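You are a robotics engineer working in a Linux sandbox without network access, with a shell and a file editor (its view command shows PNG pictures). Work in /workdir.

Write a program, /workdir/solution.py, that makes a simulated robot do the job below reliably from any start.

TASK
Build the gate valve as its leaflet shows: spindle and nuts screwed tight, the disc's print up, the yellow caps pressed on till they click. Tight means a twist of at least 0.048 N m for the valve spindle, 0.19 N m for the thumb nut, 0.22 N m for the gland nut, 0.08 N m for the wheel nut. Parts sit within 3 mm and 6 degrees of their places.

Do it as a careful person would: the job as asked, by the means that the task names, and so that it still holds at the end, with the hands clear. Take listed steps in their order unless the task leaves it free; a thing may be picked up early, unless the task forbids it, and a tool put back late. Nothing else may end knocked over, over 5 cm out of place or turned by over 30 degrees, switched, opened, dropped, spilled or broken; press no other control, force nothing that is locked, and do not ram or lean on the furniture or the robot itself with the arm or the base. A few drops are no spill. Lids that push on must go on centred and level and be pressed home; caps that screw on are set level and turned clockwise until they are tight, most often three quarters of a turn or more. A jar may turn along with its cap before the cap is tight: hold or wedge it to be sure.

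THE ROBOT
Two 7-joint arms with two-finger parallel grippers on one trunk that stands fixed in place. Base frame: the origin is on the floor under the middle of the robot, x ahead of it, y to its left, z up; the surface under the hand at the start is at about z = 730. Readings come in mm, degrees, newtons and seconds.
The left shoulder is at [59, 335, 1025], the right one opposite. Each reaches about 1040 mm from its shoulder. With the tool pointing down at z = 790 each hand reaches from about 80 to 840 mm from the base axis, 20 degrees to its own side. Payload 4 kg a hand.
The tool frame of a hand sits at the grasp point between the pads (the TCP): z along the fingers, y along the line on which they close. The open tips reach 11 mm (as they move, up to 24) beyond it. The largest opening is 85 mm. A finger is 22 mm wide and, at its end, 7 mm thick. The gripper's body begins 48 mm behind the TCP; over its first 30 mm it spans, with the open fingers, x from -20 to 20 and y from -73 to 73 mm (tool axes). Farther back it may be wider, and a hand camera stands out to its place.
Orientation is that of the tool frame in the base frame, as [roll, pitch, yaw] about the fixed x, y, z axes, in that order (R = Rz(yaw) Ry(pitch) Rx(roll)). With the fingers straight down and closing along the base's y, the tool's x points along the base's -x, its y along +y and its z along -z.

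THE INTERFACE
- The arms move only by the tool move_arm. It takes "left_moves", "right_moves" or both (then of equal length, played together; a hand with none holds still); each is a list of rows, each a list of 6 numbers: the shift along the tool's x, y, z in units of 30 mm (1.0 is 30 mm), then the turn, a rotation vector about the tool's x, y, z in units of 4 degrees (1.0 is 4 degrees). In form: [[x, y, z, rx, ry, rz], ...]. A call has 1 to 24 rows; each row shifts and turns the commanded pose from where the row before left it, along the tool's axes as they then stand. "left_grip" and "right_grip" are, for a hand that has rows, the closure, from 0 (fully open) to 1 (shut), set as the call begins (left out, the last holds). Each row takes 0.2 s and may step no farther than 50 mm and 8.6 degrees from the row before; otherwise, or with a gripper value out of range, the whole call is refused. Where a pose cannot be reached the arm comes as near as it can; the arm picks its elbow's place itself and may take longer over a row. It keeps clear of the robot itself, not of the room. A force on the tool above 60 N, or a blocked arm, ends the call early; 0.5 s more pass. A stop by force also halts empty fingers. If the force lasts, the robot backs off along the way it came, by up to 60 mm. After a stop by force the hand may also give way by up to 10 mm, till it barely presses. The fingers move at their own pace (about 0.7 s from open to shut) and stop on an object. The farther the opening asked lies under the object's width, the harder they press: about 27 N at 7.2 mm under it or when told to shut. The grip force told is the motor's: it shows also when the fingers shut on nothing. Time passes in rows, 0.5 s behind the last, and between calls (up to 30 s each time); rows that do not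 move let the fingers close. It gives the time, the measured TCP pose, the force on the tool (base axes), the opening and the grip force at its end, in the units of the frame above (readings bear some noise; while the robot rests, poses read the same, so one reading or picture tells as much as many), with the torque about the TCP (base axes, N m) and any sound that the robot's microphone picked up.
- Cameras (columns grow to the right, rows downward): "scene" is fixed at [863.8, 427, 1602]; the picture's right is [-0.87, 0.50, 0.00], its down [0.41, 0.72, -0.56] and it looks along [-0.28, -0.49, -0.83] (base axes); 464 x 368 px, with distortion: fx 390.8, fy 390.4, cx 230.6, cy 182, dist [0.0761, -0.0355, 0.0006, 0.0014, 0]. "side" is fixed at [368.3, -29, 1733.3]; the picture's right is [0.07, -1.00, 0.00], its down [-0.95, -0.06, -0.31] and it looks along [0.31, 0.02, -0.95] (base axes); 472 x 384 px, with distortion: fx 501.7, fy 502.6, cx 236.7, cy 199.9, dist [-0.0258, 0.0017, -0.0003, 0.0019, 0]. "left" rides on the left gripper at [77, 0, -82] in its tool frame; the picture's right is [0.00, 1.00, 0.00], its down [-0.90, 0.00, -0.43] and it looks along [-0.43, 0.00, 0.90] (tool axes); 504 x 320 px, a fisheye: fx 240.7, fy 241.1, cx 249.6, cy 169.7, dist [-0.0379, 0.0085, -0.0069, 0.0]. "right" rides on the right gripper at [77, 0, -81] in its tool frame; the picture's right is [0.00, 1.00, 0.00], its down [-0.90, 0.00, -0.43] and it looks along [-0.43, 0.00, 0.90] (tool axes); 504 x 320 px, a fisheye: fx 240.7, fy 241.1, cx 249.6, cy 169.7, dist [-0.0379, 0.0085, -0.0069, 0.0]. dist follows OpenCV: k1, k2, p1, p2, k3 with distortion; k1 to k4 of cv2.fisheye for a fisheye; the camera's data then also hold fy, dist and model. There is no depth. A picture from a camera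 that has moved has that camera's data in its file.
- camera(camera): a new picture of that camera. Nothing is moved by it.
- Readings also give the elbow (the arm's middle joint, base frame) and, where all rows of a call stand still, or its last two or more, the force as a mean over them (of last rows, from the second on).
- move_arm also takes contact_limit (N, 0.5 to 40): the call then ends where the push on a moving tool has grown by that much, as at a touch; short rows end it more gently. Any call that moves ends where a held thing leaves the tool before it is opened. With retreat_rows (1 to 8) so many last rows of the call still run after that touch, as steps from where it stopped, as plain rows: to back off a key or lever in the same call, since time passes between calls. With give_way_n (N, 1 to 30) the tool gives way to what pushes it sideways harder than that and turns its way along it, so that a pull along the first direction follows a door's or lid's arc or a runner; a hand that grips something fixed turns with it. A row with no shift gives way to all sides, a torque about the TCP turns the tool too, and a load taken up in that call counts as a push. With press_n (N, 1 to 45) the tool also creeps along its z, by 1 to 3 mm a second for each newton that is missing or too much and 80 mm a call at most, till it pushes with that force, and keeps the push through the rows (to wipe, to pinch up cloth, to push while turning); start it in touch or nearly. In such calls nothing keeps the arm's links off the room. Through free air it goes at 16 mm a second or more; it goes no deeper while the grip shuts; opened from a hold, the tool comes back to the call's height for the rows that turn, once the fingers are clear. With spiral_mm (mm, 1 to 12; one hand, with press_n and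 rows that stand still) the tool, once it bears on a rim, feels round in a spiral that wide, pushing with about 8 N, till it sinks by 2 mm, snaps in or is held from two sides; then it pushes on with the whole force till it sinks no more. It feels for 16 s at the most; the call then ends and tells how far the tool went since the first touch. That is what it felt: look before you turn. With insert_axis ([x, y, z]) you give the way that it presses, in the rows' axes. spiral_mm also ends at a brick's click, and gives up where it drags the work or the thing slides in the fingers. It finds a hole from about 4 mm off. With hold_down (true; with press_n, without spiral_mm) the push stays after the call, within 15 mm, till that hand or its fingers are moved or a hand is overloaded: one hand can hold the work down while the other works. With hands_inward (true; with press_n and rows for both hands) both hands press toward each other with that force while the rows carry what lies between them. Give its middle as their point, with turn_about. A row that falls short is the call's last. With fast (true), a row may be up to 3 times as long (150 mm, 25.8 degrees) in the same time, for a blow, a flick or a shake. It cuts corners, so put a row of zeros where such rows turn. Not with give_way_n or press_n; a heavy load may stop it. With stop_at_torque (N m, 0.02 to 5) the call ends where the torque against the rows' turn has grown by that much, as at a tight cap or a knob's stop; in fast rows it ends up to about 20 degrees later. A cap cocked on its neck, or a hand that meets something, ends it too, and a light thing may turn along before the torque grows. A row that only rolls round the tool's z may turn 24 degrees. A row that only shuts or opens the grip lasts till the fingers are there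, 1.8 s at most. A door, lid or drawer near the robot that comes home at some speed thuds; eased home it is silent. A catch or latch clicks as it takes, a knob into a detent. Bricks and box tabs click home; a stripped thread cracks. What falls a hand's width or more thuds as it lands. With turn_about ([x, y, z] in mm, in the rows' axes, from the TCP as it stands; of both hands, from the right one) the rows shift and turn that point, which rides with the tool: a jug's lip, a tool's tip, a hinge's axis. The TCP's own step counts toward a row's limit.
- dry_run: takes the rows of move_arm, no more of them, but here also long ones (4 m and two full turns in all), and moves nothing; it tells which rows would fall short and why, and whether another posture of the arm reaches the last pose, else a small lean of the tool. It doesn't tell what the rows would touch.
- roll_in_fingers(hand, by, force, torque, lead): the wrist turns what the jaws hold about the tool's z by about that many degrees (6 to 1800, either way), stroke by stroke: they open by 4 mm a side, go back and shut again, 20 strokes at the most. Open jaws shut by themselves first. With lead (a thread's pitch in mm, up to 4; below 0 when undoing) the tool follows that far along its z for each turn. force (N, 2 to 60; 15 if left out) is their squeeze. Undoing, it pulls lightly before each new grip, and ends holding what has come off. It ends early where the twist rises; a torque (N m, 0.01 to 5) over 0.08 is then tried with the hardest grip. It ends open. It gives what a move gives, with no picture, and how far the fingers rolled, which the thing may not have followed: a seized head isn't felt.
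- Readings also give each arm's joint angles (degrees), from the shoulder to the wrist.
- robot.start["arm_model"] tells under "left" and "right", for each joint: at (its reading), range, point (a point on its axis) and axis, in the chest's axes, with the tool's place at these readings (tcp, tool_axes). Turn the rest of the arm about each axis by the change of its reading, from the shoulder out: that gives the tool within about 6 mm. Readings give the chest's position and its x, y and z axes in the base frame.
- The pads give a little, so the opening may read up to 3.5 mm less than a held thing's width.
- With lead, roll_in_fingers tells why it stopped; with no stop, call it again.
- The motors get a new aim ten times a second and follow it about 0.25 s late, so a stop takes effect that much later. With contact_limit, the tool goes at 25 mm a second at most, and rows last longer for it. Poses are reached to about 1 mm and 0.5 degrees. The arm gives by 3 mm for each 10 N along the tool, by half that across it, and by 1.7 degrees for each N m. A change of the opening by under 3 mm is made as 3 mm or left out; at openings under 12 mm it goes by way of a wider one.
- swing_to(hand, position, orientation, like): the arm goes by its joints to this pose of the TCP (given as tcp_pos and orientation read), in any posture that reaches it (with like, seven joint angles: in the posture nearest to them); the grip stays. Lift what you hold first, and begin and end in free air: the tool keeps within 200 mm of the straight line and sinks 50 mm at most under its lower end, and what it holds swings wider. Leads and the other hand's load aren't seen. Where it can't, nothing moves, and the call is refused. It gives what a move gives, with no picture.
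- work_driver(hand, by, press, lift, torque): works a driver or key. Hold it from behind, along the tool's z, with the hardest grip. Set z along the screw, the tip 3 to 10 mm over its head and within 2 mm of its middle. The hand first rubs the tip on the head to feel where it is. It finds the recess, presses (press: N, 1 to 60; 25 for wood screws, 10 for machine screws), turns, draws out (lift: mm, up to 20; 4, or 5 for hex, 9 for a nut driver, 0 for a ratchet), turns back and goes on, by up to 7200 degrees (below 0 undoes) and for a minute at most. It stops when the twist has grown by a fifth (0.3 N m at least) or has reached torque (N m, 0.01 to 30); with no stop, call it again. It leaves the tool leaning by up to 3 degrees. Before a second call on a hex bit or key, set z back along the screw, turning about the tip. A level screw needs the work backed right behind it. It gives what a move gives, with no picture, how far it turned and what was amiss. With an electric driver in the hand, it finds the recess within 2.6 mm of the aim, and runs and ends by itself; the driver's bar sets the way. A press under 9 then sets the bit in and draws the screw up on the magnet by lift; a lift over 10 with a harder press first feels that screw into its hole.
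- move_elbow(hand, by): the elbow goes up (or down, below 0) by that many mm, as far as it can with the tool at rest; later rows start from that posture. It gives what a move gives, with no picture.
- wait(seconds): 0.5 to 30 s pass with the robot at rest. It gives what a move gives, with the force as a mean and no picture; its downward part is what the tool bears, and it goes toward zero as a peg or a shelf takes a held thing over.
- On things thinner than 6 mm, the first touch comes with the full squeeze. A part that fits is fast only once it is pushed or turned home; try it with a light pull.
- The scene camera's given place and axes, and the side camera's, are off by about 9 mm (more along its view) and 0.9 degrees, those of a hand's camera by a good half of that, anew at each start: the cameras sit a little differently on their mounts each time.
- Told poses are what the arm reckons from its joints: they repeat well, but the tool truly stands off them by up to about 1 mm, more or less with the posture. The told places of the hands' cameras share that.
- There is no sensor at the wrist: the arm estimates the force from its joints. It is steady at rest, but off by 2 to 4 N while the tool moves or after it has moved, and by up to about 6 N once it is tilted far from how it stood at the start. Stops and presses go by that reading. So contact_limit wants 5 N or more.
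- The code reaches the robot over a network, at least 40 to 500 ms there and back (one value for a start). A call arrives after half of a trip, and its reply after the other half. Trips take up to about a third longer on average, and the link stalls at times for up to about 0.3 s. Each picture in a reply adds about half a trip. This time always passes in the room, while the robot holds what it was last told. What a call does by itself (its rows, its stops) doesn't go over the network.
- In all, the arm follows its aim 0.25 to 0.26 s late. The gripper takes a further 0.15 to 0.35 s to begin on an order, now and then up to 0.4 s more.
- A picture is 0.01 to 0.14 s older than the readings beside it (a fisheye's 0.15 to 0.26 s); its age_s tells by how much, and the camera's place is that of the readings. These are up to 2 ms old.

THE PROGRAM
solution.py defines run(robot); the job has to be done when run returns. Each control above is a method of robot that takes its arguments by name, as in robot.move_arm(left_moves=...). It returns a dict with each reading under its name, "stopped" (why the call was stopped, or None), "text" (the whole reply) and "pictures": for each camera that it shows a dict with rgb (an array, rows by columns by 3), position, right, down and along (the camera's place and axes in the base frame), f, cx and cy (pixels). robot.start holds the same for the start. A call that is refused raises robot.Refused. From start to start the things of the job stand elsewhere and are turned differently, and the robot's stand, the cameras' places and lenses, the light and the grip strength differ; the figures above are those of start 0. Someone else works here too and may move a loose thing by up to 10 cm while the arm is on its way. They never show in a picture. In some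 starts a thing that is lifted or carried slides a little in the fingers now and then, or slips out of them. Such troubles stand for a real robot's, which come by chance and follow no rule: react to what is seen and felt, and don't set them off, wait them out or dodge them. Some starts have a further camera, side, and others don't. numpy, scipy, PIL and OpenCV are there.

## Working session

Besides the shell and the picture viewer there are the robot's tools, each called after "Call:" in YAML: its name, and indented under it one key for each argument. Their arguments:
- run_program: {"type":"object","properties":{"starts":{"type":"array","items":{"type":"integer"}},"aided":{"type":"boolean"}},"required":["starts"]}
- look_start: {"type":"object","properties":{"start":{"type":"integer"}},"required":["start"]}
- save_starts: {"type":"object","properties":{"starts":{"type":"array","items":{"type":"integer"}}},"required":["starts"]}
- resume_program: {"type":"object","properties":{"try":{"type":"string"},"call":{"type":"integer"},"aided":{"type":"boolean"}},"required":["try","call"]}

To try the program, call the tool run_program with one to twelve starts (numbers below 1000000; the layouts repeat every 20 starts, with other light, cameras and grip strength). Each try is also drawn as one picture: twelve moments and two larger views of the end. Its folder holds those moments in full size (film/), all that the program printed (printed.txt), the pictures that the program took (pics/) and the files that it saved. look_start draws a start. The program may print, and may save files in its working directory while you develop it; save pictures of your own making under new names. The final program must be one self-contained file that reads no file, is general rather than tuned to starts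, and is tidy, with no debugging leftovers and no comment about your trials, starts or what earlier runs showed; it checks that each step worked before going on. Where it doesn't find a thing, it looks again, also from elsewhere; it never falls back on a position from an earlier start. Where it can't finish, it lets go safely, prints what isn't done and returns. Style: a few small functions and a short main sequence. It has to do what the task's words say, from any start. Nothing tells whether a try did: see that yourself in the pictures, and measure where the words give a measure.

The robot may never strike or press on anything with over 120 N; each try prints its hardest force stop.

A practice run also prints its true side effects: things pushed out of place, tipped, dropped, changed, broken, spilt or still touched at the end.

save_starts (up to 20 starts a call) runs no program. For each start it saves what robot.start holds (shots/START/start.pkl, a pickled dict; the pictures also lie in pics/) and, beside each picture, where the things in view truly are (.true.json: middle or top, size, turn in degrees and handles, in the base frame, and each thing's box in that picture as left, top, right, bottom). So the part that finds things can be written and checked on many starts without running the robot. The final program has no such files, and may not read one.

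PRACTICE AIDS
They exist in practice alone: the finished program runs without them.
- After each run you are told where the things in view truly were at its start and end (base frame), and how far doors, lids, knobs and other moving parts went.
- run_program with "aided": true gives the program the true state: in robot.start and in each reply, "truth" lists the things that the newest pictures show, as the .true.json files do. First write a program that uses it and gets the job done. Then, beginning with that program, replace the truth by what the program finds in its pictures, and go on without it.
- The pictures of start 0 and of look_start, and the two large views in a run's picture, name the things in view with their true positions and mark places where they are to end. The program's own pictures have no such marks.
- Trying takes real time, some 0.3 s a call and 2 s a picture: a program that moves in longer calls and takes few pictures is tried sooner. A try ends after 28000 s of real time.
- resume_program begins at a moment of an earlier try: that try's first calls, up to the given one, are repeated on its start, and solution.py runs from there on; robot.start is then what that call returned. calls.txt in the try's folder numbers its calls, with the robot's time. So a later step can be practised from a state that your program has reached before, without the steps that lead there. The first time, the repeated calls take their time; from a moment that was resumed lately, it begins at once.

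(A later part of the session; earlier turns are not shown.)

```bash
cd /workdir && ls && wc -l src/*.py && cat solution.py && cat src/a_geom.py src/b_parts.py
```

```text
pics
runs
shots
solution.py
src
start0
tools
view
   81 src/a_geom.py
   51 src/b_parts.py
  156 src/c_vision.py
  156 src/d_arm.py
   83 src/e_find.py
  146 src/f_skills.py
  192 src/g_steps.py
  865 total
import sys; sys.path.insert(0,'/workdir/tools')
import harness
def run(robot): harness.main(robot)
"""Builds the gate valve of the leaflet.

The hand cameras find every part by fitting its edges, and are calibrated on the same edges at the start.
The valve stands beyond the reach of an upright hand, so the hands lean forward by just so much that each
camera looks straight down on what its fingers hold. Units: mm, degrees, newtons. A pose is (x, y, z, yaw).
"""
from dataclasses import dataclass, replace

import cv2
import numpy as np
from scipy.optimize import least_squares
from scipy.spatial.transform import Rotation

TABLE, TRAY_TOP = 730.0, 748.0
STUD_TOP, NECK_TOP, SPINDLE_TOP = 846.0, 875.5, 924.0
LEAN = 38.0                                   # of the tool, from the vertical
UP = np.array([0.0, 0.0, 1.0])


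class Trouble(Exception):
    """A step that could not be done."""


# ---------------------------------------------------------------- shapes

def rz(angle):
    return Rotation.from_euler('z', angle, degrees=True).as_matrix()


def wrap(angle, period, middle=0.0):
    return (angle - middle + period / 2) % period - period / 2 + middle


def attitude(heading, lean=LEAN):
    """The tool's axes when it leans toward this heading, with the camera on top."""
    return rz(heading) @ Rotation.from_euler('y', -lean, degrees=True).as_matrix() @ np.diag([1.0, -1, -1])


def arc(radius, z, y=0.0, start=0.0, end=360.0, count=None):
    """Outlines are rows of a point and the edge's direction there."""
    count = count or int(np.clip(3 * radius, 16, 40))
    a = np.radians(start + (np.arange(count) + 0.5) / count * (end - start))
    return np.c_[radius * np.cos(a), y + radius * np.sin(a), np.full(count, z), -np.sin(a), np.cos(a), np.zeros(count)]


def line(p, q, count):
    p, q = np.array(p, float), np.array(q, float)
    along = np.linspace(0.12, 0.88, count)[:, None]
    return np.c_[p + (q - p) * along, np.tile((q - p) / np.linalg.norm(q - p), (count, 1))]


def polygon(corners, z, count):
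    return np.vstack([line((*p, z), (*q, z), count) for p, q in zip(corners, corners[1:] + corners[:1])])


def rectangle(half_x, half_y, z, count):
    return polygon([(half_x, half_y), (-half_x, half_y), (-half_x, -half_y), (half_x, -half_y)], z, count)


def placed(outline, pose):
    turn = rz(pose[3])
    return np.c_[outline[:, :3] @ turn.T + pose[:3], outline[:, 3:] @ turn.T]


def lozenge(z, hole=None, waist=29.1, end=15.0, stud=54.0):
    """The outline that flange, gasket and bonnet share."""
    a = np.arccos((waist - end) / stud)
    half = [arc(end, z, stud, 90 - np.degrees(a), 90 + np.degrees(a), 10)]
    for side in (1, -1):
        out = np.array([side * np.sin(a), np.cos(a), 0])
        half.append(line(out * waist + [0, 0, z], out * end + [0, stud, z], 10))
    if hole:
        half.append(arc(hole, z, stud, count=12))
    half = np.vstack(half)
    return np.vstack([half, placed(half, (0, 0, 0, 180))])


def ring(outer, inner, z):
    return np.vstack([arc(outer, z), arc(inner, z)])


# ---------------------------------------------------------------- the kit

@dataclass(eq=False)
class Part:
    """Heights count from the part's foot."""
    name: str
    outline: np.ndarray                       # its edges as seen from above
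    width: float                              # between the pads
    height: float
    grip: float                               # the height at which it is held
    slot: tuple = None                        # its place on its tray: x, y and the height of its foot
    swing: float = 0.0                        # half the turn after which its outline repeats; 0 if that is round
    keyed: bool = False                       # whether its yaw on the valve matters
    pose: np.ndarray = None                   # where it was last seen; None once it is on the valve


def wheel_outline():
    sixth = np.vstack([line((25.2, -11, 4.5), (25.2, 11, 4.5), 8),
                       line((2.1, 9, 4.5), (2.1, 17, 4.5), 3), line((-2.1, 9, 4.5), (-2.1, 17, 4.5), 3)])
    return np.vstack([placed(sixth, (0, 0, 0, yaw)) for yaw in range(0, 360, 60)])


BODY = np.vstack([lozenge(76, waist=29.4, end=15.3, stud=54.4), rectangle(20.5, 10, 76, 6), rectangle(50.2, 130.8, 5, 14)])
WEDGE, NECK, GLAND = ring(9.1, 6, 74), ring(12.5, 9.6, 65), ring(11.2, 5.3, 13)
GASKET = np.vstack([lozenge(3, 4.4), arc(20.4, 3)])
GLAND_NUT, WHEEL, DISC = ring(16.4, 6, 21), wheel_outline(), ring(13.8, 3.4, 2)
CAP = np.vstack([arc(7.5, 12), arc(4.1, 15)])
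TRAY_RIMS = {'left': rectangle(124.7, 84.7, 0, 18), 'right': rectangle(109.7, 79.7, 0, 18)}


def make_kit():
    """The parts of each side."""
    left = [
        Part('wedge', WEDGE, 18.5, 74, 66, (81.5, 55, -0.5), keyed=True),
        Part('spindle', arc(9, 28), 10, 118, 84, (85, -5, 0), keyed=True),
        Part('gasket', GASKET, 58, 3, 1.5, (-75, 0, 9), 90, True),
        Part('thrust washer', ring(10.9, 5.6, 3), 21.5, 3, 1.5, (85, -58, 8)),
        *[Part(f'packing ring {k}', ring(9, 5.8, 6), 18, 6, 3.5, (8, y, 6)) for k, y in ((1, -54), (2, 0), (3, 54))],
        Part('bonnet', np.vstack([lozenge(8, 4.4), NECK]), 25.5, 65, 58, None, 90, True)]
    right = [
        *[Part(f'washer {k}', ring(8.8, 4.5, 2), 18, 2, 1.2, (x, 54, 8)) for k, x in ((1, 30), (2, 85))],
        *[Part(f'thumb nut {k}', ring(12.2, 4.1, 14), 25, 14, 9, (x, 0, 0)) for k, x in ((1, 30), (2, 85))],
        *[Part(f'cap {k}', CAP, 15, 15, 9, (x, -54, 0)) for k, x in ((1, 30), (2, 85))],
        Part('gland', GLAND, 23, 13, 12, (-25, 54, 0)),
        Part('gland nut', GLAND_NUT, 34, 21, 14, (-80, 30, 0)),
        Part('disc', DISC, 28, 2, 1.2, (-25, 0, 8)),
        Part('wheel nut', arc(9.7, 12), 20, 12, 9, (-25, -54, 0)),
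        Part('handwheel', WHEEL, 52, 9, 7.4, None, 30, True)]
    return {'left': left, 'right': right}
```

```bash
cd /workdir && cat src/c_vision.py src/d_arm.py
```

```text
# ---------------------------------------------------------------- seeing

class View:
    """A hand camera's picture. `mount` is the camera's error on its mount: a shift and a rotation vector."""

    def __init__(self, picture, camera_in_tool, opening, mount):
        self.lens = picture
        self.rgb = picture['rgb'].astype(np.float32)
        self.told = np.array(picture['position'], float), np.array([picture[k] for k in ('right', 'down', 'along')])
        self.tool_axes = self.told[1].T @ camera_in_tool[1]
        self.tcp = self.told[0] - self.tool_axes @ camera_in_tool[0]
        self.remount(mount)
        self.clear = self.clear_of_fingers(opening)

    def remount(self, mount):
        position, axes = self.told
        self.position = position + mount[:3] @ axes
        self.axes = Rotation.from_rotvec(mount[3:], degrees=True).as_matrix().T @ axes

    def project(self, points):
        p = (points - self.position) @ self.axes.T
        r = np.maximum(np.hypot(p[:, 0], p[:, 1]), 1e-9)
        angle, lens = np.minimum(np.arctan2(r, p[:, 2]), 1.4), self.lens
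        scale = angle * np.polyval([*lens['dist'][::-1], 1], angle ** 2) / r
        return np.c_[lens['f'] * p[:, 0] * scale + lens['cx'], lens['fy'] * p[:, 1] * scale + lens['cy']]

    def clear_of_fingers(self, opening):
        """The mask of the pixels that show the room."""
        mask = np.zeros(self.rgb.shape[:2], np.uint8)
        cv2.circle(mask, (int(self.lens['cx']), int(self.lens['cy'])), int(self.lens['f']), 1, -1)
        y, tip = opening / 2, finger_tip(opening)
        pad = [(y, tip), (y + 7.5, tip), (y, tip - 38), (y + 14, tip - 38)]
        links = [(y, tip - 38), (y + 16, tip - 30), (y + 36, tip - 48), (70, -65), (70, -90), (0, -90), (0, -45)]
        for side in (1, -1):
            for section, half in ((pad, 11.0), (links, 15.0)):
                corners = np.array([(x, side * b, c) for b, c in section for x in (half, -half)])
                pixels = self.project(corners @ self.tool_axes.T + self.tcp)
                cv2.fillConvexPoly(mask, cv2.convexHull(pixels.round().astype(np.int32)), 0)
        return cv2.erode(mask, np.ones((5, 5)), borderValue=0)

    def sample(self, pixels, image=None):
        pixels = pixels.astype(np.float32)
        if image is None:
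            return cv2.remap(self.rgb, pixels[..., 0], pixels[..., 1], cv2.INTER_CUBIC)
        return cv2.remap(image, pixels[..., 0], pixels[..., 1], cv2.INTER_NEAREST)

    def edges(self, outline, reach):
        """For each outline point the picture's edge within reach: pixel, normal, distance, weight, in sight."""
        at = self.project(outline[:, :3])
        along = self.project(outline[:, :3] + 0.1 * outline[:, 3:]) - at
        along /= np.linalg.norm(along, axis=1, keepdims=True) + 1e-12
        normal = along[:, ::-1] * [1, -1]
        steps = np.arange(-reach - 1.0, reach + 1.01, 0.25)
        rays = at[:, None] + normal[:, None] * steps[:, None]
        profile = sum(self.sample(rays + k * along[:, None]) for k in (-0.8, 0, 0.8)) / 3
        slope, steps = np.linalg.norm(profile[:, 6:] - profile[:, :-6], axis=2), steps[3:-3]
        peak = (slope[:, 1:-1] >= slope[:, :-2]) & (slope[:, 1:-1] > slope[:, 2:])
        best = (peak * slope[:, 1:-1] * np.exp(-(steps[1:-1] / reach) ** 2)).argmax(1)
        rows = np.arange(len(at))
        before, top, after = (slope[rows, best + k] for k in range(3))
        distance = steps[best + 1] + 0.125 * (before - after) / np.minimum(before - 2 * top + after, -1e-6)
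        in_sight = self.sample(at[None], self.clear)[0] > 0
        weight = np.minimum(top / 50, 1) * (top > 12) * peak[rows, best] * in_sight
        distance = np.where(weight > 0, distance, 0)
        return at + normal * distance[:, None], normal, distance, weight, in_sight

    def support(self, outline, least=None):
        """The share of the outline that the picture bears out; 0 if little of it is in sight."""
        _, _, distance, weight, in_sight = self.edges(outline, 2.0)
        return ((weight > 0) & (abs(distance) < 0.9)).sum() / max(in_sight.sum(), least or len(outline) / 2)

    def plan(self, centre, cells, step, z):
        """The pixels of a square grid on the level z."""
        x, y = np.meshgrid(*[c + step * np.arange(-cells, cells + 1) for c in centre[:2]], indexing='ij')
        return self.project(np.c_[x.ravel(), y.ravel(), np.full(x.size, z)]).reshape(*x.shape, 2)

    def edge_field(self, centre, cells, step, z):
        """Edge directions on the level z, seen from above, as complex numbers of the doubled angle."""
        pixels = self.plan(centre, cells, step, z)
        plan = self.sample(pixels)
        field = ((cv2.Sobel(plan, -1, 0, 1) + 1j * cv2.Sobel(plan, -1, 1, 0)) ** 2).sum(2)
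        field *= self.sample(pixels, self.clear) / (abs(field) + 70.0 ** 2)
        return cv2.GaussianBlur(field.real, (0, 0), 0.9) + 1j * cv2.GaussianBlur(field.imag, (0, 0), 0.9)


def finger_tip(opening):
    return np.sqrt(57.5 ** 2 - (opening / 2 - 5.7) ** 2) - 33


def adjust(scene, start, reaches):
    """Moves the parameters till the (view, outline) pairs of scene(parameters) lie on the pictures' edges."""
    def misses(x):
        return np.concatenate([((view.project(outline[:, :3]) - pixel) * normal).sum(1) * weight
                               for (view, outline), (pixel, normal, _, weight, _) in zip(scene(x), found)]
                              + [0.03 * (x - start)])
    start = np.array(start, float)
    x = start
    for reach in reaches:
        found = [view.edges(outline, reach) for view, outline in scene(x)]
        x = x + least_squares(lambda d: misses(x + d), 0 * x, loss='cauchy', f_scale=max(0.3, reach / 6), max_nfev=6).x
    return x


def fit(views, outline, pose, free='xyw', reaches=(4, 2.5, 1.5)):
    """Refines a pose in x, y, z or yaw (w). Gives it with its support."""
    chosen = np.eye(4)[['xyzw'.index(k) for k in free]]
    change = adjust(lambda d: [(v, placed(outline, pose + d @ chosen)) for v in views], np.zeros(len(free)), reaches)
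    pose = pose + change @ chosen
    return pose, np.mean([v.support(placed(outline, pose)) for v in views])


def candidates(view, outline, pose, reach, swing, count):
    """Likely poses within reach and swing of this one, each with its support."""
    pose = np.array(pose, float)
    step = 1.2 * np.linalg.norm(view.position - pose[:3] - outline[:, 2].mean() * UP) / view.lens['f']
    size = np.hypot(outline[:, 0], outline[:, 1]).max()
    span, margin = int(reach / step) + 1, int(size / step) + 2
    levels = (outline[:, 2] / 4).round()
    fields = {k: view.edge_field(pose, span + margin, step, pose[2] + outline[levels == k, 2].mean())
              for k in set(levels)}
    yaws = pose[3] + np.linspace(-swing, swing, 2 * int(np.ceil(np.radians(swing) * size / step / 2)) + 1)
    scores = np.zeros((len(yaws), 2 * span + 1, 2 * span + 1), np.float32)
    for score, yaw in zip(scores, yaws):
        for level, (x, y, _, tx, ty, _) in zip(levels, placed(outline, (0, 0, 0, yaw))):
            i, j = margin + round(x / step), margin + round(y / step)
            score -= (fields[level][i:i + 2 * span + 1, j:j + 2 * span + 1] * complex(tx, -ty) ** 2).real
    results = []
    for _ in range(count):
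        k, i, j = np.unravel_index(scores.argmax(), scores.shape)
        guess = np.array([pose[0] + (i - span) * step, pose[1] + (j - span) * step, pose[2], yaws[k]])
        results.append(fit([view], outline, guess, 'xyw' if swing else 'xy', (3, 2, 1.5)))
        scores[:, max(i - 3, 0):i + 4, max(j - 3, 0):j + 4] = -np.inf
    return results


def search(view, outline, pose, reach, swing=0.0):
    """The best of them that has stayed within reach."""
    return max(((found, support * (np.linalg.norm(found - pose, np.inf) < reach + swing + 2))
                for found, support in candidates(view, outline, pose, reach, swing, 3)), key=lambda result: result[1])


def bright_spot(view, near, radius, reach, step=0.2):
    """The flat, bright end of a chamfered rod within reach of a point, and its contrast all round."""
    cells = int((reach + radius + 1) / step)
    grey = view.sample(view.plan(near, cells, step, near[2])).mean(2)

    def around(r):
        shifts = (arc(r, 0, count=12)[:, :2] / step).round().astype(int)
        return np.array([np.roll(grey, -shift, (0, 1)) for shift in shifts])
    contrast = np.sort(around(radius - 0.7) - around(radius + 0.7), axis=0)[:6].mean(0)
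    offsets = step * (np.indices(grey.shape) - cells)
    contrast = cv2.GaussianBlur(contrast, (0, 0), 1.0) * (np.hypot(*offsets) < reach)
    i, j = np.unravel_index(contrast.argmax(), grey.shape)
    return np.r_[near[:2] + offsets[:, i, j], near[2]], contrast[i, j]


# ---------------------------------------------------------------- moving

POSTURE = [30, 35, 10, 90, 0, 20, 0]          # joint angles with the elbow up and the wrist unwound
STILL = [[0.0] * 6]
CRUISE = 985.0                                # a height well over the finished valve
CORNER = 6.7                                  # how far the pads' lowest corner is under the pinch point


def pinch_at(width):
    """The point between the pads, in the tool frame, that holds a part."""
    return np.array([-6.0, 0.0, finger_tip(width) - 4.6])


class Arm:
    """One arm, steered by a point of its tool, with its camera and what it has measured in its own readings."""

    def __init__(self, robot, side, parts):
        self.robot, self.side, self.sign = robot, side, 1 if side == 'left' else -1
        self.read(robot.start)
        self.aim = self.tcp, self.axes
        self.point, self.load, self.parked = pinch_at(20), None, False
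        self.parts, self.mount, self.tray, self.valve = parts, np.zeros(6), None, None
        self.camera_places = []
        self.note_camera(robot.start['pictures'][side])

    def read(self, reply):
        self.reply = reply
        self.tcp, self.opening = np.array(reply[self.side + '_tcp_pos']), reply[self.side + '_gripper_width']
        self.axes = Rotation.from_euler('xyz', reply[self.side + '_orientation'], degrees=True).as_matrix()

    @property
    def at(self):
        return self.tcp + self.axes @ self.point

    @property
    def heading(self):
        return np.degrees(np.arctan2(self.axes[0, 1], -self.axes[1, 1]))

    def on_valve(self, y, z):
        return np.r_[(self.valve[:3] + rz(self.valve[3]) @ [0, y, 0])[:2], z, self.valve[3]]

    def rows_to(self, goal, axes=None, pace=45.0, turn_pace=8.4):
        """The rows that take the point straight to the goal, at so many mm and degrees a row."""
        tcp, begin = self.aim
        start, goal = tcp + begin @ self.point, np.array(goal[:3], float)
        turn = np.zeros(3) if axes is None else Rotation.from_matrix(begin.T @ axes).as_rotvec(degrees=True)
        count = int(np.ceil(max(np.linalg.norm(goal - start) / pace, np.linalg.norm(turn) / turn_pace, 1)))
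        rows = []
        for share in np.arange(1, count + 1) / count:
            axes = begin @ Rotation.from_rotvec(turn * share, degrees=True).as_matrix()
            tcp = start + (goal - start) * share - axes @ self.point
            rows.append([*((tcp - self.aim[0]) @ self.aim[1] / 30).tolist(), *(turn / count / 4).tolist()])
            self.aim = tcp, axes
        return rows

    def play(self, rows, opening=None, contact=None):
        """Plays rows. Tells if a touch of `contact` newtons ended them."""
        how = {} if contact is None else {'contact_limit': contact}
        if opening is not None:
            how[self.side + '_grip'] = float(np.clip(1 - opening / 85, 0, 1))
        self.parked, self.heard = False, ''
        for first in range(0, len(rows), 24):
            self.read(self.robot.move_arm(**{self.side + '_moves': rows[first:first + 24]}, **how))
            self.heard += self.reply['text'].partition('heard:')[2]
            if self.reply['stopped']:
                way = self.aim[1] @ rows[-1][:3]
                if contact is not None and way.any():           # the aim stays on the rows' line
                    self.aim = self.aim[0] + way * (way @ (self.tcp - self.aim[0])) / (way @ way), self.aim[1]
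                else:
                    self.settle(1.0)
                break
        self.check(may_stop=contact is not None)
        return bool(self.reply['stopped'])

    def settle(self, trust=0.4):
        """Moves the reckoned aim toward the measured pose."""
        tcp, axes = self.aim
        trust = 1.0 if np.linalg.norm(self.tcp - tcp) > 2.5 else trust
        off = Rotation.from_matrix(self.axes @ axes.T).as_rotvec()
        self.aim = tcp + trust * (self.tcp - tcp), Rotation.from_rotvec(trust * off).as_matrix() @ axes

    def check(self, may_stop=False):
        if self.load and self.opening < self.load.width - 4:
            lost, self.load = self.load, None
            raise Trouble(f'the {lost.name} slipped out of the fingers')
        if self.reply['stopped'] and not may_stop:
            raise Trouble(f'the {self.side} arm was stopped')

    def move(self, goal, heading=None, pace=45.0, **how):
        return self.play(self.rows_to(goal, None if heading is None else attitude(heading), pace), **how)

    def grip(self, opening):
        if opening > self.opening:                              # opening makes the measured pose the aim
            self.load = None
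            self.settle(1.0)
        self.play(STILL, opening)

    def lower(self, goal, pace=2.0, contact=9):
        """Goes down to the goal, or till something holds the hand up. Gives the height reached."""
        before = np.inf
        while self.move(goal, pace=pace, contact=contact) and self.at[2] < before - 1:
            before, pace = self.at[2], min(pace, 2.0)
        return self.at[2]

    def swing(self, goal, axes):
        """Goes through free air by the joints, which keeps the wrist from winding up."""
        tcp = np.array(goal, float) - axes @ self.point
        angles = Rotation.from_matrix(axes).as_euler('xyz', degrees=True)
        try:
            self.read(self.robot.swing_to(hand=self.side, position=tcp.tolist(), orientation=angles.tolist(), like=POSTURE))
        except self.robot.Refused:
            self.play(self.rows_to(goal, axes))
            return
        self.aim = (self.tcp, self.axes) if self.reply['stopped'] else (tcp, axes)
        self.check()

    def cross(self, goal, axes, height):
        rows = self.rows_to([*self.at[:2], height]) if self.at[2] < height - 10 else []
        self.play(rows + self.rows_to([*goal[:2], height], axes))
        self.settle()

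    def travel(self, goal, heading, opening=None):
        """Goes up, across over everything, and down to the goal."""
        self.cross(goal, attitude(heading), CRUISE)
        self.swing([*goal[:2], CRUISE], attitude(heading))
        self.play(self.rows_to(goal) + STILL, opening)
        self.settle()

    def park(self):
        if not self.parked:
            self.travel([520, self.sign * 340, CRUISE], 0)
            self.parked = True

    def note_camera(self, picture):
        """Keeps the median of the camera's told place in the tool frame: its position and its axes."""
        told = [picture['position'] - self.tcp] + [picture[k] for k in ('right', 'down', 'along')]
        self.camera_places.append(np.array(told) @ self.axes)
        place = np.median(self.camera_places, axis=0)
        self.camera_in_tool = place[0], place[1:]

    def look(self):
        picture = self.robot.camera(camera=self.side)['pictures'][self.side]
        self.note_camera(picture)
        return View(picture, self.camera_in_tool, self.opening, self.mount)

    def look_at(self, target, height, heading, lean):
        """A picture with the fingers at that height and the target clear of them."""
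        axes = attitude(heading, lean)
        position, camera_axes = self.camera_in_tool
        sight, lens = axes @ (camera_axes[2] - 0.15 * camera_axes[1]), axes @ (position - self.point)
        goal = np.array(target[:3]) - lens + sight * (height + lens[2] - target[2]) / sight[2]
        self.cross(goal, axes, max(height, SPINDLE_TOP + 21))
        self.play(self.rows_to(goal) + STILL)
        return self.look()
```

```bash
cd /workdir && cat src/e_find.py src/f_skills.py
```

```text
# ---------------------------------------------------------------- finding things

def tray_outline(arm):
    flat = [p for p in arm.parts if p.slot and p.height < 30 and (p.pose is not None or arm.tray is None)]
    return np.vstack([TRAY_RIMS[arm.side]] + [placed(p.outline, (*p.slot, 0)) for p in flat])


def on_tray(arm, part):
    return arm.tray + [*rz(arm.tray[3]) @ part.slot, 0]


def calibrate(arm, views, tray, valve):
    """Fits the camera's error on its mount, the tray and the valve to all views at once. Tells if they agree."""
    rim = tray_outline(arm)

    def poses(x):
        return tray + [x[6], x[7], 0, x[8]], valve + [x[9], x[10], 0, x[11]]

    def scene(x):
        both = np.vstack([placed(outline, pose) for outline, pose in zip((rim, BODY), poses(x))])
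        for view in views:
            view.remount(x[:6])
        return [(view, both) for view in views]

    best = adjust(scene, np.r_[arm.mount, np.zeros(6)], (12, 8, 5, 3, 2, 1.5, 1.5))
    if min(view.support(outline, least=40) for view, outline in scene(best)) < 0.5:
        return False
    arm.mount, (arm.tray, arm.valve) = best[:6], poses(best)
    return True


def survey(arm):
    """Finds this side's tray and the valve."""
    side = arm.sign
    arm.grip(50)
    for shift in (0, 40, -40):
        middle = (660 + shift, side * 265, TRAY_TOP, 0)
        views = [arm.look_at(middle, 980, shift / 2, 30)]
        tray = search(views[0], tray_outline(arm), middle, 150, 60)[0]
        views += [arm.look_at(tray, 895, side * 55, 25), arm.look_at(tray, 895, -side * 75, 35)]
        views.append(arm.look_at((740 + shift / 2, -20, TABLE + 40), 895, -side * 80, 45))
        views.append(arm.look_at((740 + shift / 2, -20, TABLE + 40), 895, side * 15, 30))
        valve = search(views[-1], BODY, (740, -20, TABLE, 0), 80, 15)[0]
        if calibrate(arm, views, tray, valve):
            for part in arm.parts:
                part.pose = on_tray(arm, part) if part.slot else None
            return
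    raise Trouble(f'the {arm.side} camera did not find its tray and the valve')


def floor_under(arm, pose):
    """The height of what a loose part stands on there: the tray or the table."""
    on_it = abs((pose - arm.tray)[:3] @ rz(arm.tray[3]))[:2] < TRAY_RIMS[arm.side][:, :2].max(0)
    return TRAY_TOP if on_it.all() else TABLE


def find(arm, part, ruled_out):
    """Looks for a part around the place where it was last seen, then all over this arm's side."""
    taken = [p.pose for p in arm.parts if p is not part and p.pose is not None] + ruled_out
    spots = [] if part.pose is None else [part.pose[:2]]
    spots += [(600, arm.sign * 75 - 20), arm.tray[:2], (810, arm.sign * 130 - 20), (620, arm.sign * 400)]
    arm.grip(60)
    for k, (x, y) in enumerate(spots):
        near_valve = np.hypot(x - arm.valve[0], y - arm.valve[1]) < 110
        view = arm.look_at((x, y, TABLE), 945 if near_valve else 885, arm.sign * (10 if k % 2 else -20), 25)
        found = [(pose, support) for z in (TABLE, TRAY_TOP)
                 for pose, support in candidates(view, part.outline, (x, y, z, 0), 130, part.swing, 10)
                 if support > 0.55 and floor_under(arm, pose) == z
                 and all(np.linalg.norm((pose - other)[:2]) > 10 for other in taken)]
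        if found:
            return max(found, key=lambda result: result[1])[0]
    raise Trouble(f'the {part.name} was not found')


def square_yaw(view, pose):
    """Of the handwheel's three like yaws, the one along which the sides of its square hole lie."""
    def redder_at_sides(yaw):
        points = placed(arc(4.6, 9, start=-22.5, end=337.5, count=8), [*pose[:3], yaw])
        red, green, _ = view.sample(view.project(points[:, :3])[None])[0].T
        return (red - green)[::2].mean() - (red - green)[1::2].mean()
    return max(pose[3] + np.array([0, 60, 120]), key=redder_at_sides)


# ---------------------------------------------------------------- handling

ASIDE = [(r * np.cos(a), r * np.sin(a), 0) for r in (1.2, 2.4) for a in np.radians(range(0, 360, 60))]


def turns(*angles):
    return [(0, 0, sign * angle) for angle in angles for sign in (-1, 1)]


def grips(arm, part, headings):
    """The ways to take a part, best first: the hand's heading now, and over the valve."""
    if part.keyed:
        ways = [(wrap(part.pose[3] + h, 180, -30 * arm.sign), h) for h in headings]
        return sorted(ways, key=lambda way: abs(way[0] + 30 * arm.sign))
    return [(-arm.sign * h, headings[0]) for h in (20, 45, -5, 70, 95)]


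def room(arm, part, heading):
    """How far the open fingers keep from the other things when they take a part at this heading."""
    things = [(p.outline, p.pose) for p in arm.parts if p is not part and p.pose is not None]
    things += [(TRAY_RIMS[arm.side], arm.tray), (BODY, arm.valve)]
    points = np.vstack([placed(*thing)[:, :3] for thing in things])
    ahead, aside, up = ((points - part.pose[:3] - (part.grip - CORNER) * UP) @ rz(heading)).T
    return min(np.maximum(abs(aside) - part.width / 2 - 15 - 0.3 * up, (0.8 * abs(ahead) - up) / 1.3).min(), 5)


def approach(arm, part, headings):
    """Brings the open hand over a part and sees it from close by. Gives the heading for the valve."""
    ruled_out, lost = [], part.pose is None
    for attempt in range(5):
        if lost:
            part.pose = find(arm, part, ruled_out)
        heading, _ = max(grips(arm, part, headings), key=lambda way: room(arm, part, way[0]))
        hover = part.pose[:3] + UP * max(part.height + 16, 36)
        arm.travel(hover + 45 * UP, heading, part.width + 13)
        arm.lower(hover, 5, 15)
        view = arm.look()
        pose, support = search(view, part.outline, part.pose, 7, min(part.swing, 10))
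        if support > 0.55:
            part.pose = np.r_[pose[:3], square_yaw(view, pose) if part.name == 'handwheel' else pose[3]]
            return max(grips(arm, part, headings), key=lambda way: room(arm, part, way[0]))
        ruled_out += [part.pose] * lost
        lost = True
    raise Trouble(f'the {part.name} was not seen from close by')


def fetch(arm, part, headings):
    """Takes a part and steers by its foot from then on. Gives the heading for the valve."""
    arm.point = pinch_at(part.width)
    heading, later = approach(arm, part, headings)
    grip = part.pose[:3] + UP * max(part.grip, floor_under(arm, part.pose) + CORNER + 0.3 - part.pose[2])
    arm.move([*grip[:2], arm.at[2]], heading)
    arm.lower(grip + 5 * UP, 4, 12)
    if arm.lower(grip) > grip[2] + 3:
        raise Trouble(f'the fingers did not get down to the {part.name}')
    arm.grip(0)
    if abs(arm.opening - part.width) > 2:
        raise Trouble(f'the fingers missed the {part.name}')
    arm.point, arm.load = (part.pose[:3] - arm.tcp) @ arm.axes * [1, 0, 1], part
    arm.move(arm.at + UP * (14 if part.height < 70 else 36), pace=4)
    return later


def see_in_hand(arm, part, heading):
    """Measures where the load sits in the fingers. Gives the heading that squares it to the valve."""
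    if part.name == 'spindle':
        return heading
    view = arm.look()
    turning = part.swing == 90
    expected = np.r_[view.tcp + view.tool_axes @ arm.point, arm.heading - heading]
    pose, support = search(view, part.outline, expected, 4, 5 * turning)
    if support < 0.4:
        return heading
    arm.point = (pose[:3] - view.tcp) @ view.tool_axes
    return heading - (pose - expected)[3]


def feel_down(arm, top, bottom, heading, probes):
    """Lowers the load from top to bottom. Where it catches, it is eased and tried a little aside or turned."""
    def way(z, probe=(0, 0)):
        return [*(bottom + (top - bottom) * (z - bottom[2]) / (top[2] - bottom[2]))[:2] + probe[:2], z]

    def descend(z):
        if z > top[2] - 3 and (z := arm.lower(way(top[2] - 5), 1)) > top[2] - 3:
            return z
        return arm.lower(way(bottom[2] - 2), 3 if z > bottom[2] + 20 else 1.5)

    arm.move(way(top[2] + 3), heading)
    z = descend(top[2])
    while z > bottom[2] + min((top[2] - bottom[2]) / 2, 5):
        for probe in probes:
            arm.move(way(z + 2.5, probe), heading + probe[2])
            if arm.lower(way(z - 4.5, probe), 1) < z - 3:
                heading += probe[2]
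                break
        else:
            raise Trouble(f'the {arm.load.name} does not go on')
        z = descend(arm.at[2])


def put_back(arm):
    """Frees the hand, setting what it holds down where it came from."""
    part = arm.load
    if part:
        heading = grips(arm, part, [arm.heading])[0][0]
        arm.move([*arm.at[:2], max(arm.at[2], SPINDLE_TOP + 10)], pace=5)
        arm.travel(part.pose[:3] + 40 * UP, heading)
        arm.lower(part.pose[:3] - UP)
    arm.grip(min(max(arm.opening, 10) + 12, 85))
    arm.point = pinch_at(arm.opening)
    arm.move([*arm.at[:2], CRUISE])


def touch(arm, at, heading, gap=13, force=9):
    """Sets the fingertips down on a face, either side of the rod through it. Gives the height where they stop."""
    arm.point = np.array([-11, 0, finger_tip(gap)])
    arm.move(at[:3] + 12 * UP, heading)
    arm.grip(gap)
    height = arm.lower(at[:3] - UP * (1 + force / 4), 1, force)
    arm.move(arm.at + 12 * UP)
    return height


def right_spindle(arm):
    """Stands the spindle upright, which may lean while the bonnet is off, by pinching it from two sides."""
    centre = arm.on_valve(0, 897)
    arm.point = pinch_at(10)
    arm.travel(centre, -90, 45)
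    for heading in (-90, 0):
        arm.move(centre, heading)
        arm.grip(0)
        if abs(arm.opening - 10) > 2.5:
            raise Trouble('the spindle is not felt in its place')
        arm.grip(36)


def stroke(arm, part, centre, sweep, sink=0.0, turn_pace=8.4):
    """Grips a part, turns it clockwise about its upright axis, lets go and turns back."""
    arm.play(STILL * 4 + arm.rows_to(centre - sink * UP, attitude(sweep[1]), turn_pace=turn_pace), 0)
    held = abs(arm.opening - part.width) < 2.5
    arm.settle(1.0)
    arm.play(STILL * 4 + arm.rows_to(centre - sink * UP, attitude(sweep[0])), part.width + 9)
    if not held:
        raise Trouble(f'the fingers lost the {part.name}')
```

```bash
cd /workdir && cat src/g_steps.py && cat tools/harness.py 2>/dev/null || cat harness.py; ls tools
```

```text
# ---------------------------------------------------------------- the steps

@dataclass
class Step:
    """A part's way onto the valve, in heights of its foot: it finds its way in at `entry`, is lowered to `rest`
    and ends at `seat`."""
    side: str
    name: str
    fasten: callable
    y: float                                  # along the valve, from the spindle
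    entry: float
    rest: float
    seat: float
    headings: tuple                           # of the hand
    guide: tuple = None                       # the outline and the height of what centres the way's lower end
    thread: tuple = None                      # pitch, turning hand, its headings from and to, slow strokes


def take_aim(arm, step, heading):
    """Looks down on a part's place, with the hand as it will hold it. Gives the two ends of its way."""
    outline, foot = step.guide or (None, None)
    for above in (10, 30):
        arm.travel(arm.on_valve(step.y, max(step.entry, STUD_TOP) + above), heading, 45)
        view, centre, support = arm.look(), arm.on_valve(step.y, step.entry), 0
        if step.guide:
            centre, support = search(view, outline, arm.on_valve(step.y, foot), 4, 6 * (step.name == 'disc'))
        top, bottom = np.r_[centre[:2], step.entry], np.r_[centre[:2], step.rest]
        if step.entry == STUD_TOP:
            top, contrast = bright_spot(view, top, 3.0, 4)
            bottom[:2], support = top[:2], contrast / 40
        elif step.entry == SPINDLE_TOP and step.seat > STUD_TOP:
            tip, contrast = bright_spot(view, top, 1.9, 2.5)
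            top = tip if contrast > 25 else top
            bottom[:2] = top[:2] if step.seat > 890 else bottom[:2]
        if support > 0.4:
            return top, bottom
    raise Trouble(f'the place for the {step.name} is not as it should be')


def put_on(arm, part, step):
    """Fetches a part and lowers it to its rest, still held. Gives the place of its axis."""
    if part.name in ('thrust washer', 'bonnet'):
        right_spindle(arm)
    arm.point = pinch_at(part.width)
    ways = {heading: take_aim(arm, step, heading) for heading in step.headings}
    heading = fetch(arm, part, step.headings)
    top, bottom = ways[heading]
    if part.name == 'wedge':                  # it leans in its tray, and so in the fingers
        arm.valve[:2] = top[:2]
        top, bottom = top - [2.3, 0, 0], bottom - [0.5, 0, 0]
    heading += arm.valve[3] * part.keyed
    arm.travel(top + 8 * UP, heading)
    heading = see_in_hand(arm, part, heading)
    probes = turns(2, 4) * part.keyed + ASIDE + turns(*range(7, 47, 3)) * (part.name == 'handwheel')
    feel_down(arm, top, bottom, heading, probes)
    part.pose = None
    return arm.valve if part.name == 'spindle' else bottom


def let_go(arm, part):
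    arm.grip(part.width + 12)
    arm.point = pinch_at(part.width)


def check_seat(arm, part, step):
    """Sees from above that a part lies on its seat."""
    arm.play(arm.rows_to([*arm.at[:2], max(step.entry, step.seat + part.height, STUD_TOP) + 12]) + STILL)
    if search(arm.look(), part.outline, arm.on_valve(step.y, step.seat), 3, 6 * bool(part.swing))[1] < 0.35:
        print(f'the {part.name} is not seen on its seat')


def lay(arms, part, step, axis):
    let_go(arms[step.side], part)
    check_seat(arms[step.side], part, step)


def pack(arms, part, step, axis):
    """Lets a ring drop into the bonnet's neck, and pushes it in if it has stuck at the rim."""
    arm = arms[step.side]
    let_go(arm, part)
    if touch(arm, np.r_[axis[:2], NECK_TOP], arm.heading, force=12) > NECK_TOP + 3:
        print(f'the {part.name} sticks out of the neck')


def snap(arms, part, step, axis):
    """Presses a cap on till it clicks."""
    arm = arms[step.side]
    clicked = False
    for _ in range(5):
        arm.move(np.r_[axis[:2], (arm.aim[0] + arm.aim[1] @ arm.point)[2] - 3], pace=0.5)
        if clicked := bool(arm.heard):
            break
    let_go(arm, part)
    top = touch(arm, np.r_[axis[:2], step.seat + part.height], arm.heading, 0, 9 if clicked else 25)
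    if not clicked and top > step.seat + part.height + 1:
        print(f'the {part.name} did not click')
    arm.grip(30)
    arm.point = pinch_at(part.width)
    check_seat(arm, part, step)


def screw(arms, part, step, axis):
    """Turns a part down its thread, feels that it is down, and tightens it till the pads slip."""
    arm = arms[step.side]
    pitch, side, sweep, slow = step.thread
    if side == step.side:
        arm.move(arm.at - 0.3 * UP, sweep[1])
    let_go(arm, part)
    if side != step.side:
        arm.park()
        arm = arms[side]
        arm.point = pinch_at(part.width)
        axis = take_aim(arm, replace(step, entry=step.rest, guide=(part.outline, step.rest)), np.mean(sweep))[1]
        arm.grip(part.width + 9)
    foot, sink = step.rest, pitch * (sweep[0] - sweep[1]) / 360
    face = step.seat + (28 if part.name == 'spindle' else part.height)
    for _ in range(3):
        arm.move([*axis[:2], arm.at[2]], sweep[0])
        arm.move([*axis[:2], foot + part.grip], pace=10)
        for _ in range(int((foot - step.seat + pitch) / sink) + 1):
            stroke(arm, part, np.r_[axis[:2], foot + part.grip], sweep, min(sink, foot - step.seat))
            foot = max(foot - sink, step.seat)
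        foot += touch(arm, np.r_[axis[:2], face], np.mean(sweep)) - face
        arm.grip(part.width + 9)
        arm.point = pinch_at(part.width)
        if foot < step.seat + 1.5:
            break
    else:
        raise Trouble(f'the {part.name} does not go down its thread')
    centre = np.r_[axis[:2], step.seat + part.grip]
    arm.move([*axis[:2], max(arm.at[2], centre[2])], sweep[0])
    arm.move(centre, pace=10)
    for _ in range(slow):
        stroke(arm, part, centre, sweep, turn_pace=1.9)


LEAFLET = [
    Step('left', 'wedge', lay, 0, 807, 750, 750, (-27,), (BODY, TABLE)),
    Step('left', 'spindle', screw, 0, 824, 814, 806, (-25,), (WEDGE, 750), (2.0, 'left', (25, -80), 1)),
    Step('left', 'gasket', lay, 0, SPINDLE_TOP, 837, 807.5, (-90,), (BODY, TABLE)),
    Step('left', 'thrust washer', lay, 0, SPINDLE_TOP, 860, 834, (-27,), (GASKET, 807.5)),
    Step('left', 'bonnet', lay, 0, SPINDLE_TOP, 810.5, 810.5, (-27,), (GASKET, 807.5)),
    Step('right', 'washer 1', lay, 54, STUD_TOP, 830, 820, (-18,)),
    Step('right', 'washer 2', lay, -54, STUD_TOP, 830, 820, (45,)),
    Step('right', 'thumb nut 1', screw, 54, STUD_TOP, 829.5, 822, (-18,), None, (1.25, 'left', (-8, -93), 5)),
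    Step('right', 'thumb nut 2', screw, -54, STUD_TOP, 829.5, 822, (90,), None, (1.25, 'right', (90, 8), 5)),
    Step('right', 'cap 1', snap, 54, STUD_TOP, 840, 838.5, (-18,)),
    Step('right', 'cap 2', snap, -54, STUD_TOP, 840, 838.5, (45,)),
    *[Step('left', f'packing ring {k}', pack, 0, SPINDLE_TOP, 879.5, 846 + 6 * k, (-27,), (NECK, 810.5)) for k in (1, 2, 3)],
    Step('right', 'gland', lay, 0, SPINDLE_TOP, 870, 869.5, (20,), (NECK, 810.5)),
    Step('right', 'gland nut', screw, 0, SPINDLE_TOP, 872.5, 866.5, (90,), (GLAND, 869.5), (1.5, 'right', (90, -15), 3)),
    Step('right', 'handwheel', lay, 0, SPINDLE_TOP, 899.7, 899.7, (30, 90), (GLAND_NUT, 866.5)),
    Step('right', 'disc', lay, 0, SPINDLE_TOP, 915.5, 909, (20,), (WHEEL, 900)),
    Step('right', 'wheel nut', screw, 0, SPINDLE_TOP, 917, 911, (90,), (DISC, 909), (1.0, 'right', (90, -15), 2))]


def do(arms, step):
    """One step of the leaflet, begun afresh where it fails."""
    arm = arms[step.side]
    part = next(p for p in arm.parts if p.name == step.name)
    for other in arms.values():
        if other is not arm:
            other.park()
    for attempts_left in reversed(range(4)):
        try:
            axis = put_on(arm, part, step)
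            break
        except Trouble as trouble:
            print(f'{trouble}; trying again' if attempts_left else trouble)
            put_back(arm)
    else:
        raise Trouble(f'the {part.name} could not be put on')
    step.fasten(arms, part, step, axis)


def run(robot):
    arms = {side: Arm(robot, side, parts) for side, parts in make_kit().items()}
    to_do = list(LEAFLET)
    try:
        for side in ('right', 'left'):
            for arm in arms.values():
                arm.park()
            survey(arms[side])
        while to_do:
            do(arms, to_do[0])
            to_do.pop(0)
    except (Trouble, robot.Refused) as trouble:
        print(f'Stopped: {trouble}. Not done: {", ".join(step.name for step in to_do)}.')
    for arm in arms.values():
        if not arm.parked:
            put_back(arm)
            arm.park()
"""runs the sources with logging; RESUME=(run dir, step index) continues from a checkpoint"""
import sys; sys.path.insert(0,'/workdir/tools')
import dev,pickle,traceback,numpy as np,shutil,glob
def instrument(m,robot):
    out=open('trace.txt','w',buffering=1)
    def say(*a): print(f'#{robot.n} t{robot.t:.0f}',*a,file=out)
    m.print=lambda *a:(print(f'#{robot.n}',*a),say('PRINT',*a))
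    dev.keep(m,robot)
    def wrap(owner,name,show):
        f=getattr(owner,name)
        def g(*a,**k):
            r=f(*a,**k)
            try: s=show(r,*a,**k)
            except Exception as e: s=f'(log error {e})'
            if s: say(name,s)
            return r
        setattr(owner,name,g)
    who=lambda:sys._getframe(3).f_code.co_name
    wrap(m,'search',lambda r,v,o,p,*a:f'{who()} v{v.n} d{r[0]-np.array(p,float)} s{r[1]:.2f}')
    wrap(m,'bright_spot',lambda r,v,p,*a:f'v{v.n} d{r[0][:2]-p[:2]} c{r[1]:.0f}')
    wrap(m,'find',lambda r,a,p,*x:f'{p.name} {r}')
    wrap(m,'calibrate',lambda r,a,*x:f'{r} mount{a.mount} tray{a.tray} valve{a.valve}')
    wrap(m,'touch',lambda r,a,at,*x,**k:f'{r-at[2]:+.1f} {a.heard}')
    wrap(m,'fetch',lambda r,a,p,*x:f'{p.name} w{a.opening} h{a.heading:.0f} point{a.point} later{r}')
    wrap(m.Arm,'lower',lambda r,a,g,*x:f'{who()} z{r:.1f} ({r-g[2]:+.1f}) xy{a.at[:2]-np.array(g[:2])} F{np.array(a.reply[a.side+"_force"])}'+(' STOP' if a.reply['stopped'] else '') if who()!='approach' and (who()!='fetch' or a.reply['stopped']) else '')
    look=m.Arm.look
    def spy(arm):
        v=look(arm)
        if robot.truth: pickle.dump(robot.truth,open(f't{robot.n:04d}.pkl','wb'))
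        return v
    m.Arm.look=spy
    do=m.do
    def logged(arms,step):
        k=m.LEAFLET.index(step) if step in m.LEAFLET else -1; k=ALL.index(step)
        rs=[a.robot for a in arms.values()]
        for a in arms.values(): a.robot=None; a.reply={q:v for q,v in a.reply.items() if q!='pictures'}
        pickle.dump((robot.n,arms),open(f'ck{k:02d}.pkl','wb'))
        for a in arms.values(): a.robot=robot
        say(f'==== {k} {step.name}'); do(arms,step)
    ALL=list(m.LEAFLET); m.do=logged
    return say
def main(robot,resume=None,upto=None):
    m=dev.load(); robot=dev.Spy(robot); say=instrument(m,robot)
    open('src.py','w').write(''.join(open(f).read() for f in sorted(glob.glob('/workdir/src/?_*.py'))))
    if upto is not None: m.LEAFLET=m.LEAFLET[:upto]
    try:
        if resume is None: m.run(robot)
        else:
            robot.n,arms=pickle.load(open(f'/workdir/runs/{resume[0]}/ck{resume[1]:02d}.pkl','rb'))
            for a in arms.values(): a.robot=robot
            try:
                for s in m.LEAFLET[resume[1]:]: m.do(arms,s)
            except m.Trouble as e: m.print('Stopped',e)
            for a in arms.values():
                if not a.parked: m.put_back(a); a.park()
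    except Exception: traceback.print_exc(file=sys.stdout)
    print(f'end #{robot.n} t{robot.t:.0f}')
__pycache__
dev.py
ex.py
explib.py
fit.py
fk.py
geo.py
harness.py
leaf.py
m1.py
m2.py
m3.py
m4.py
m5.py
m6.py
mock.py
mont.py
par.pkl
par2.pkl
sh.py
t10.py
t8.py
t9.py
tips.py
tr.py
tv1.py
tv2.py
tv3.py
tv4.py
tv5.py
tv6.py
tv7.py
zoom.py
```

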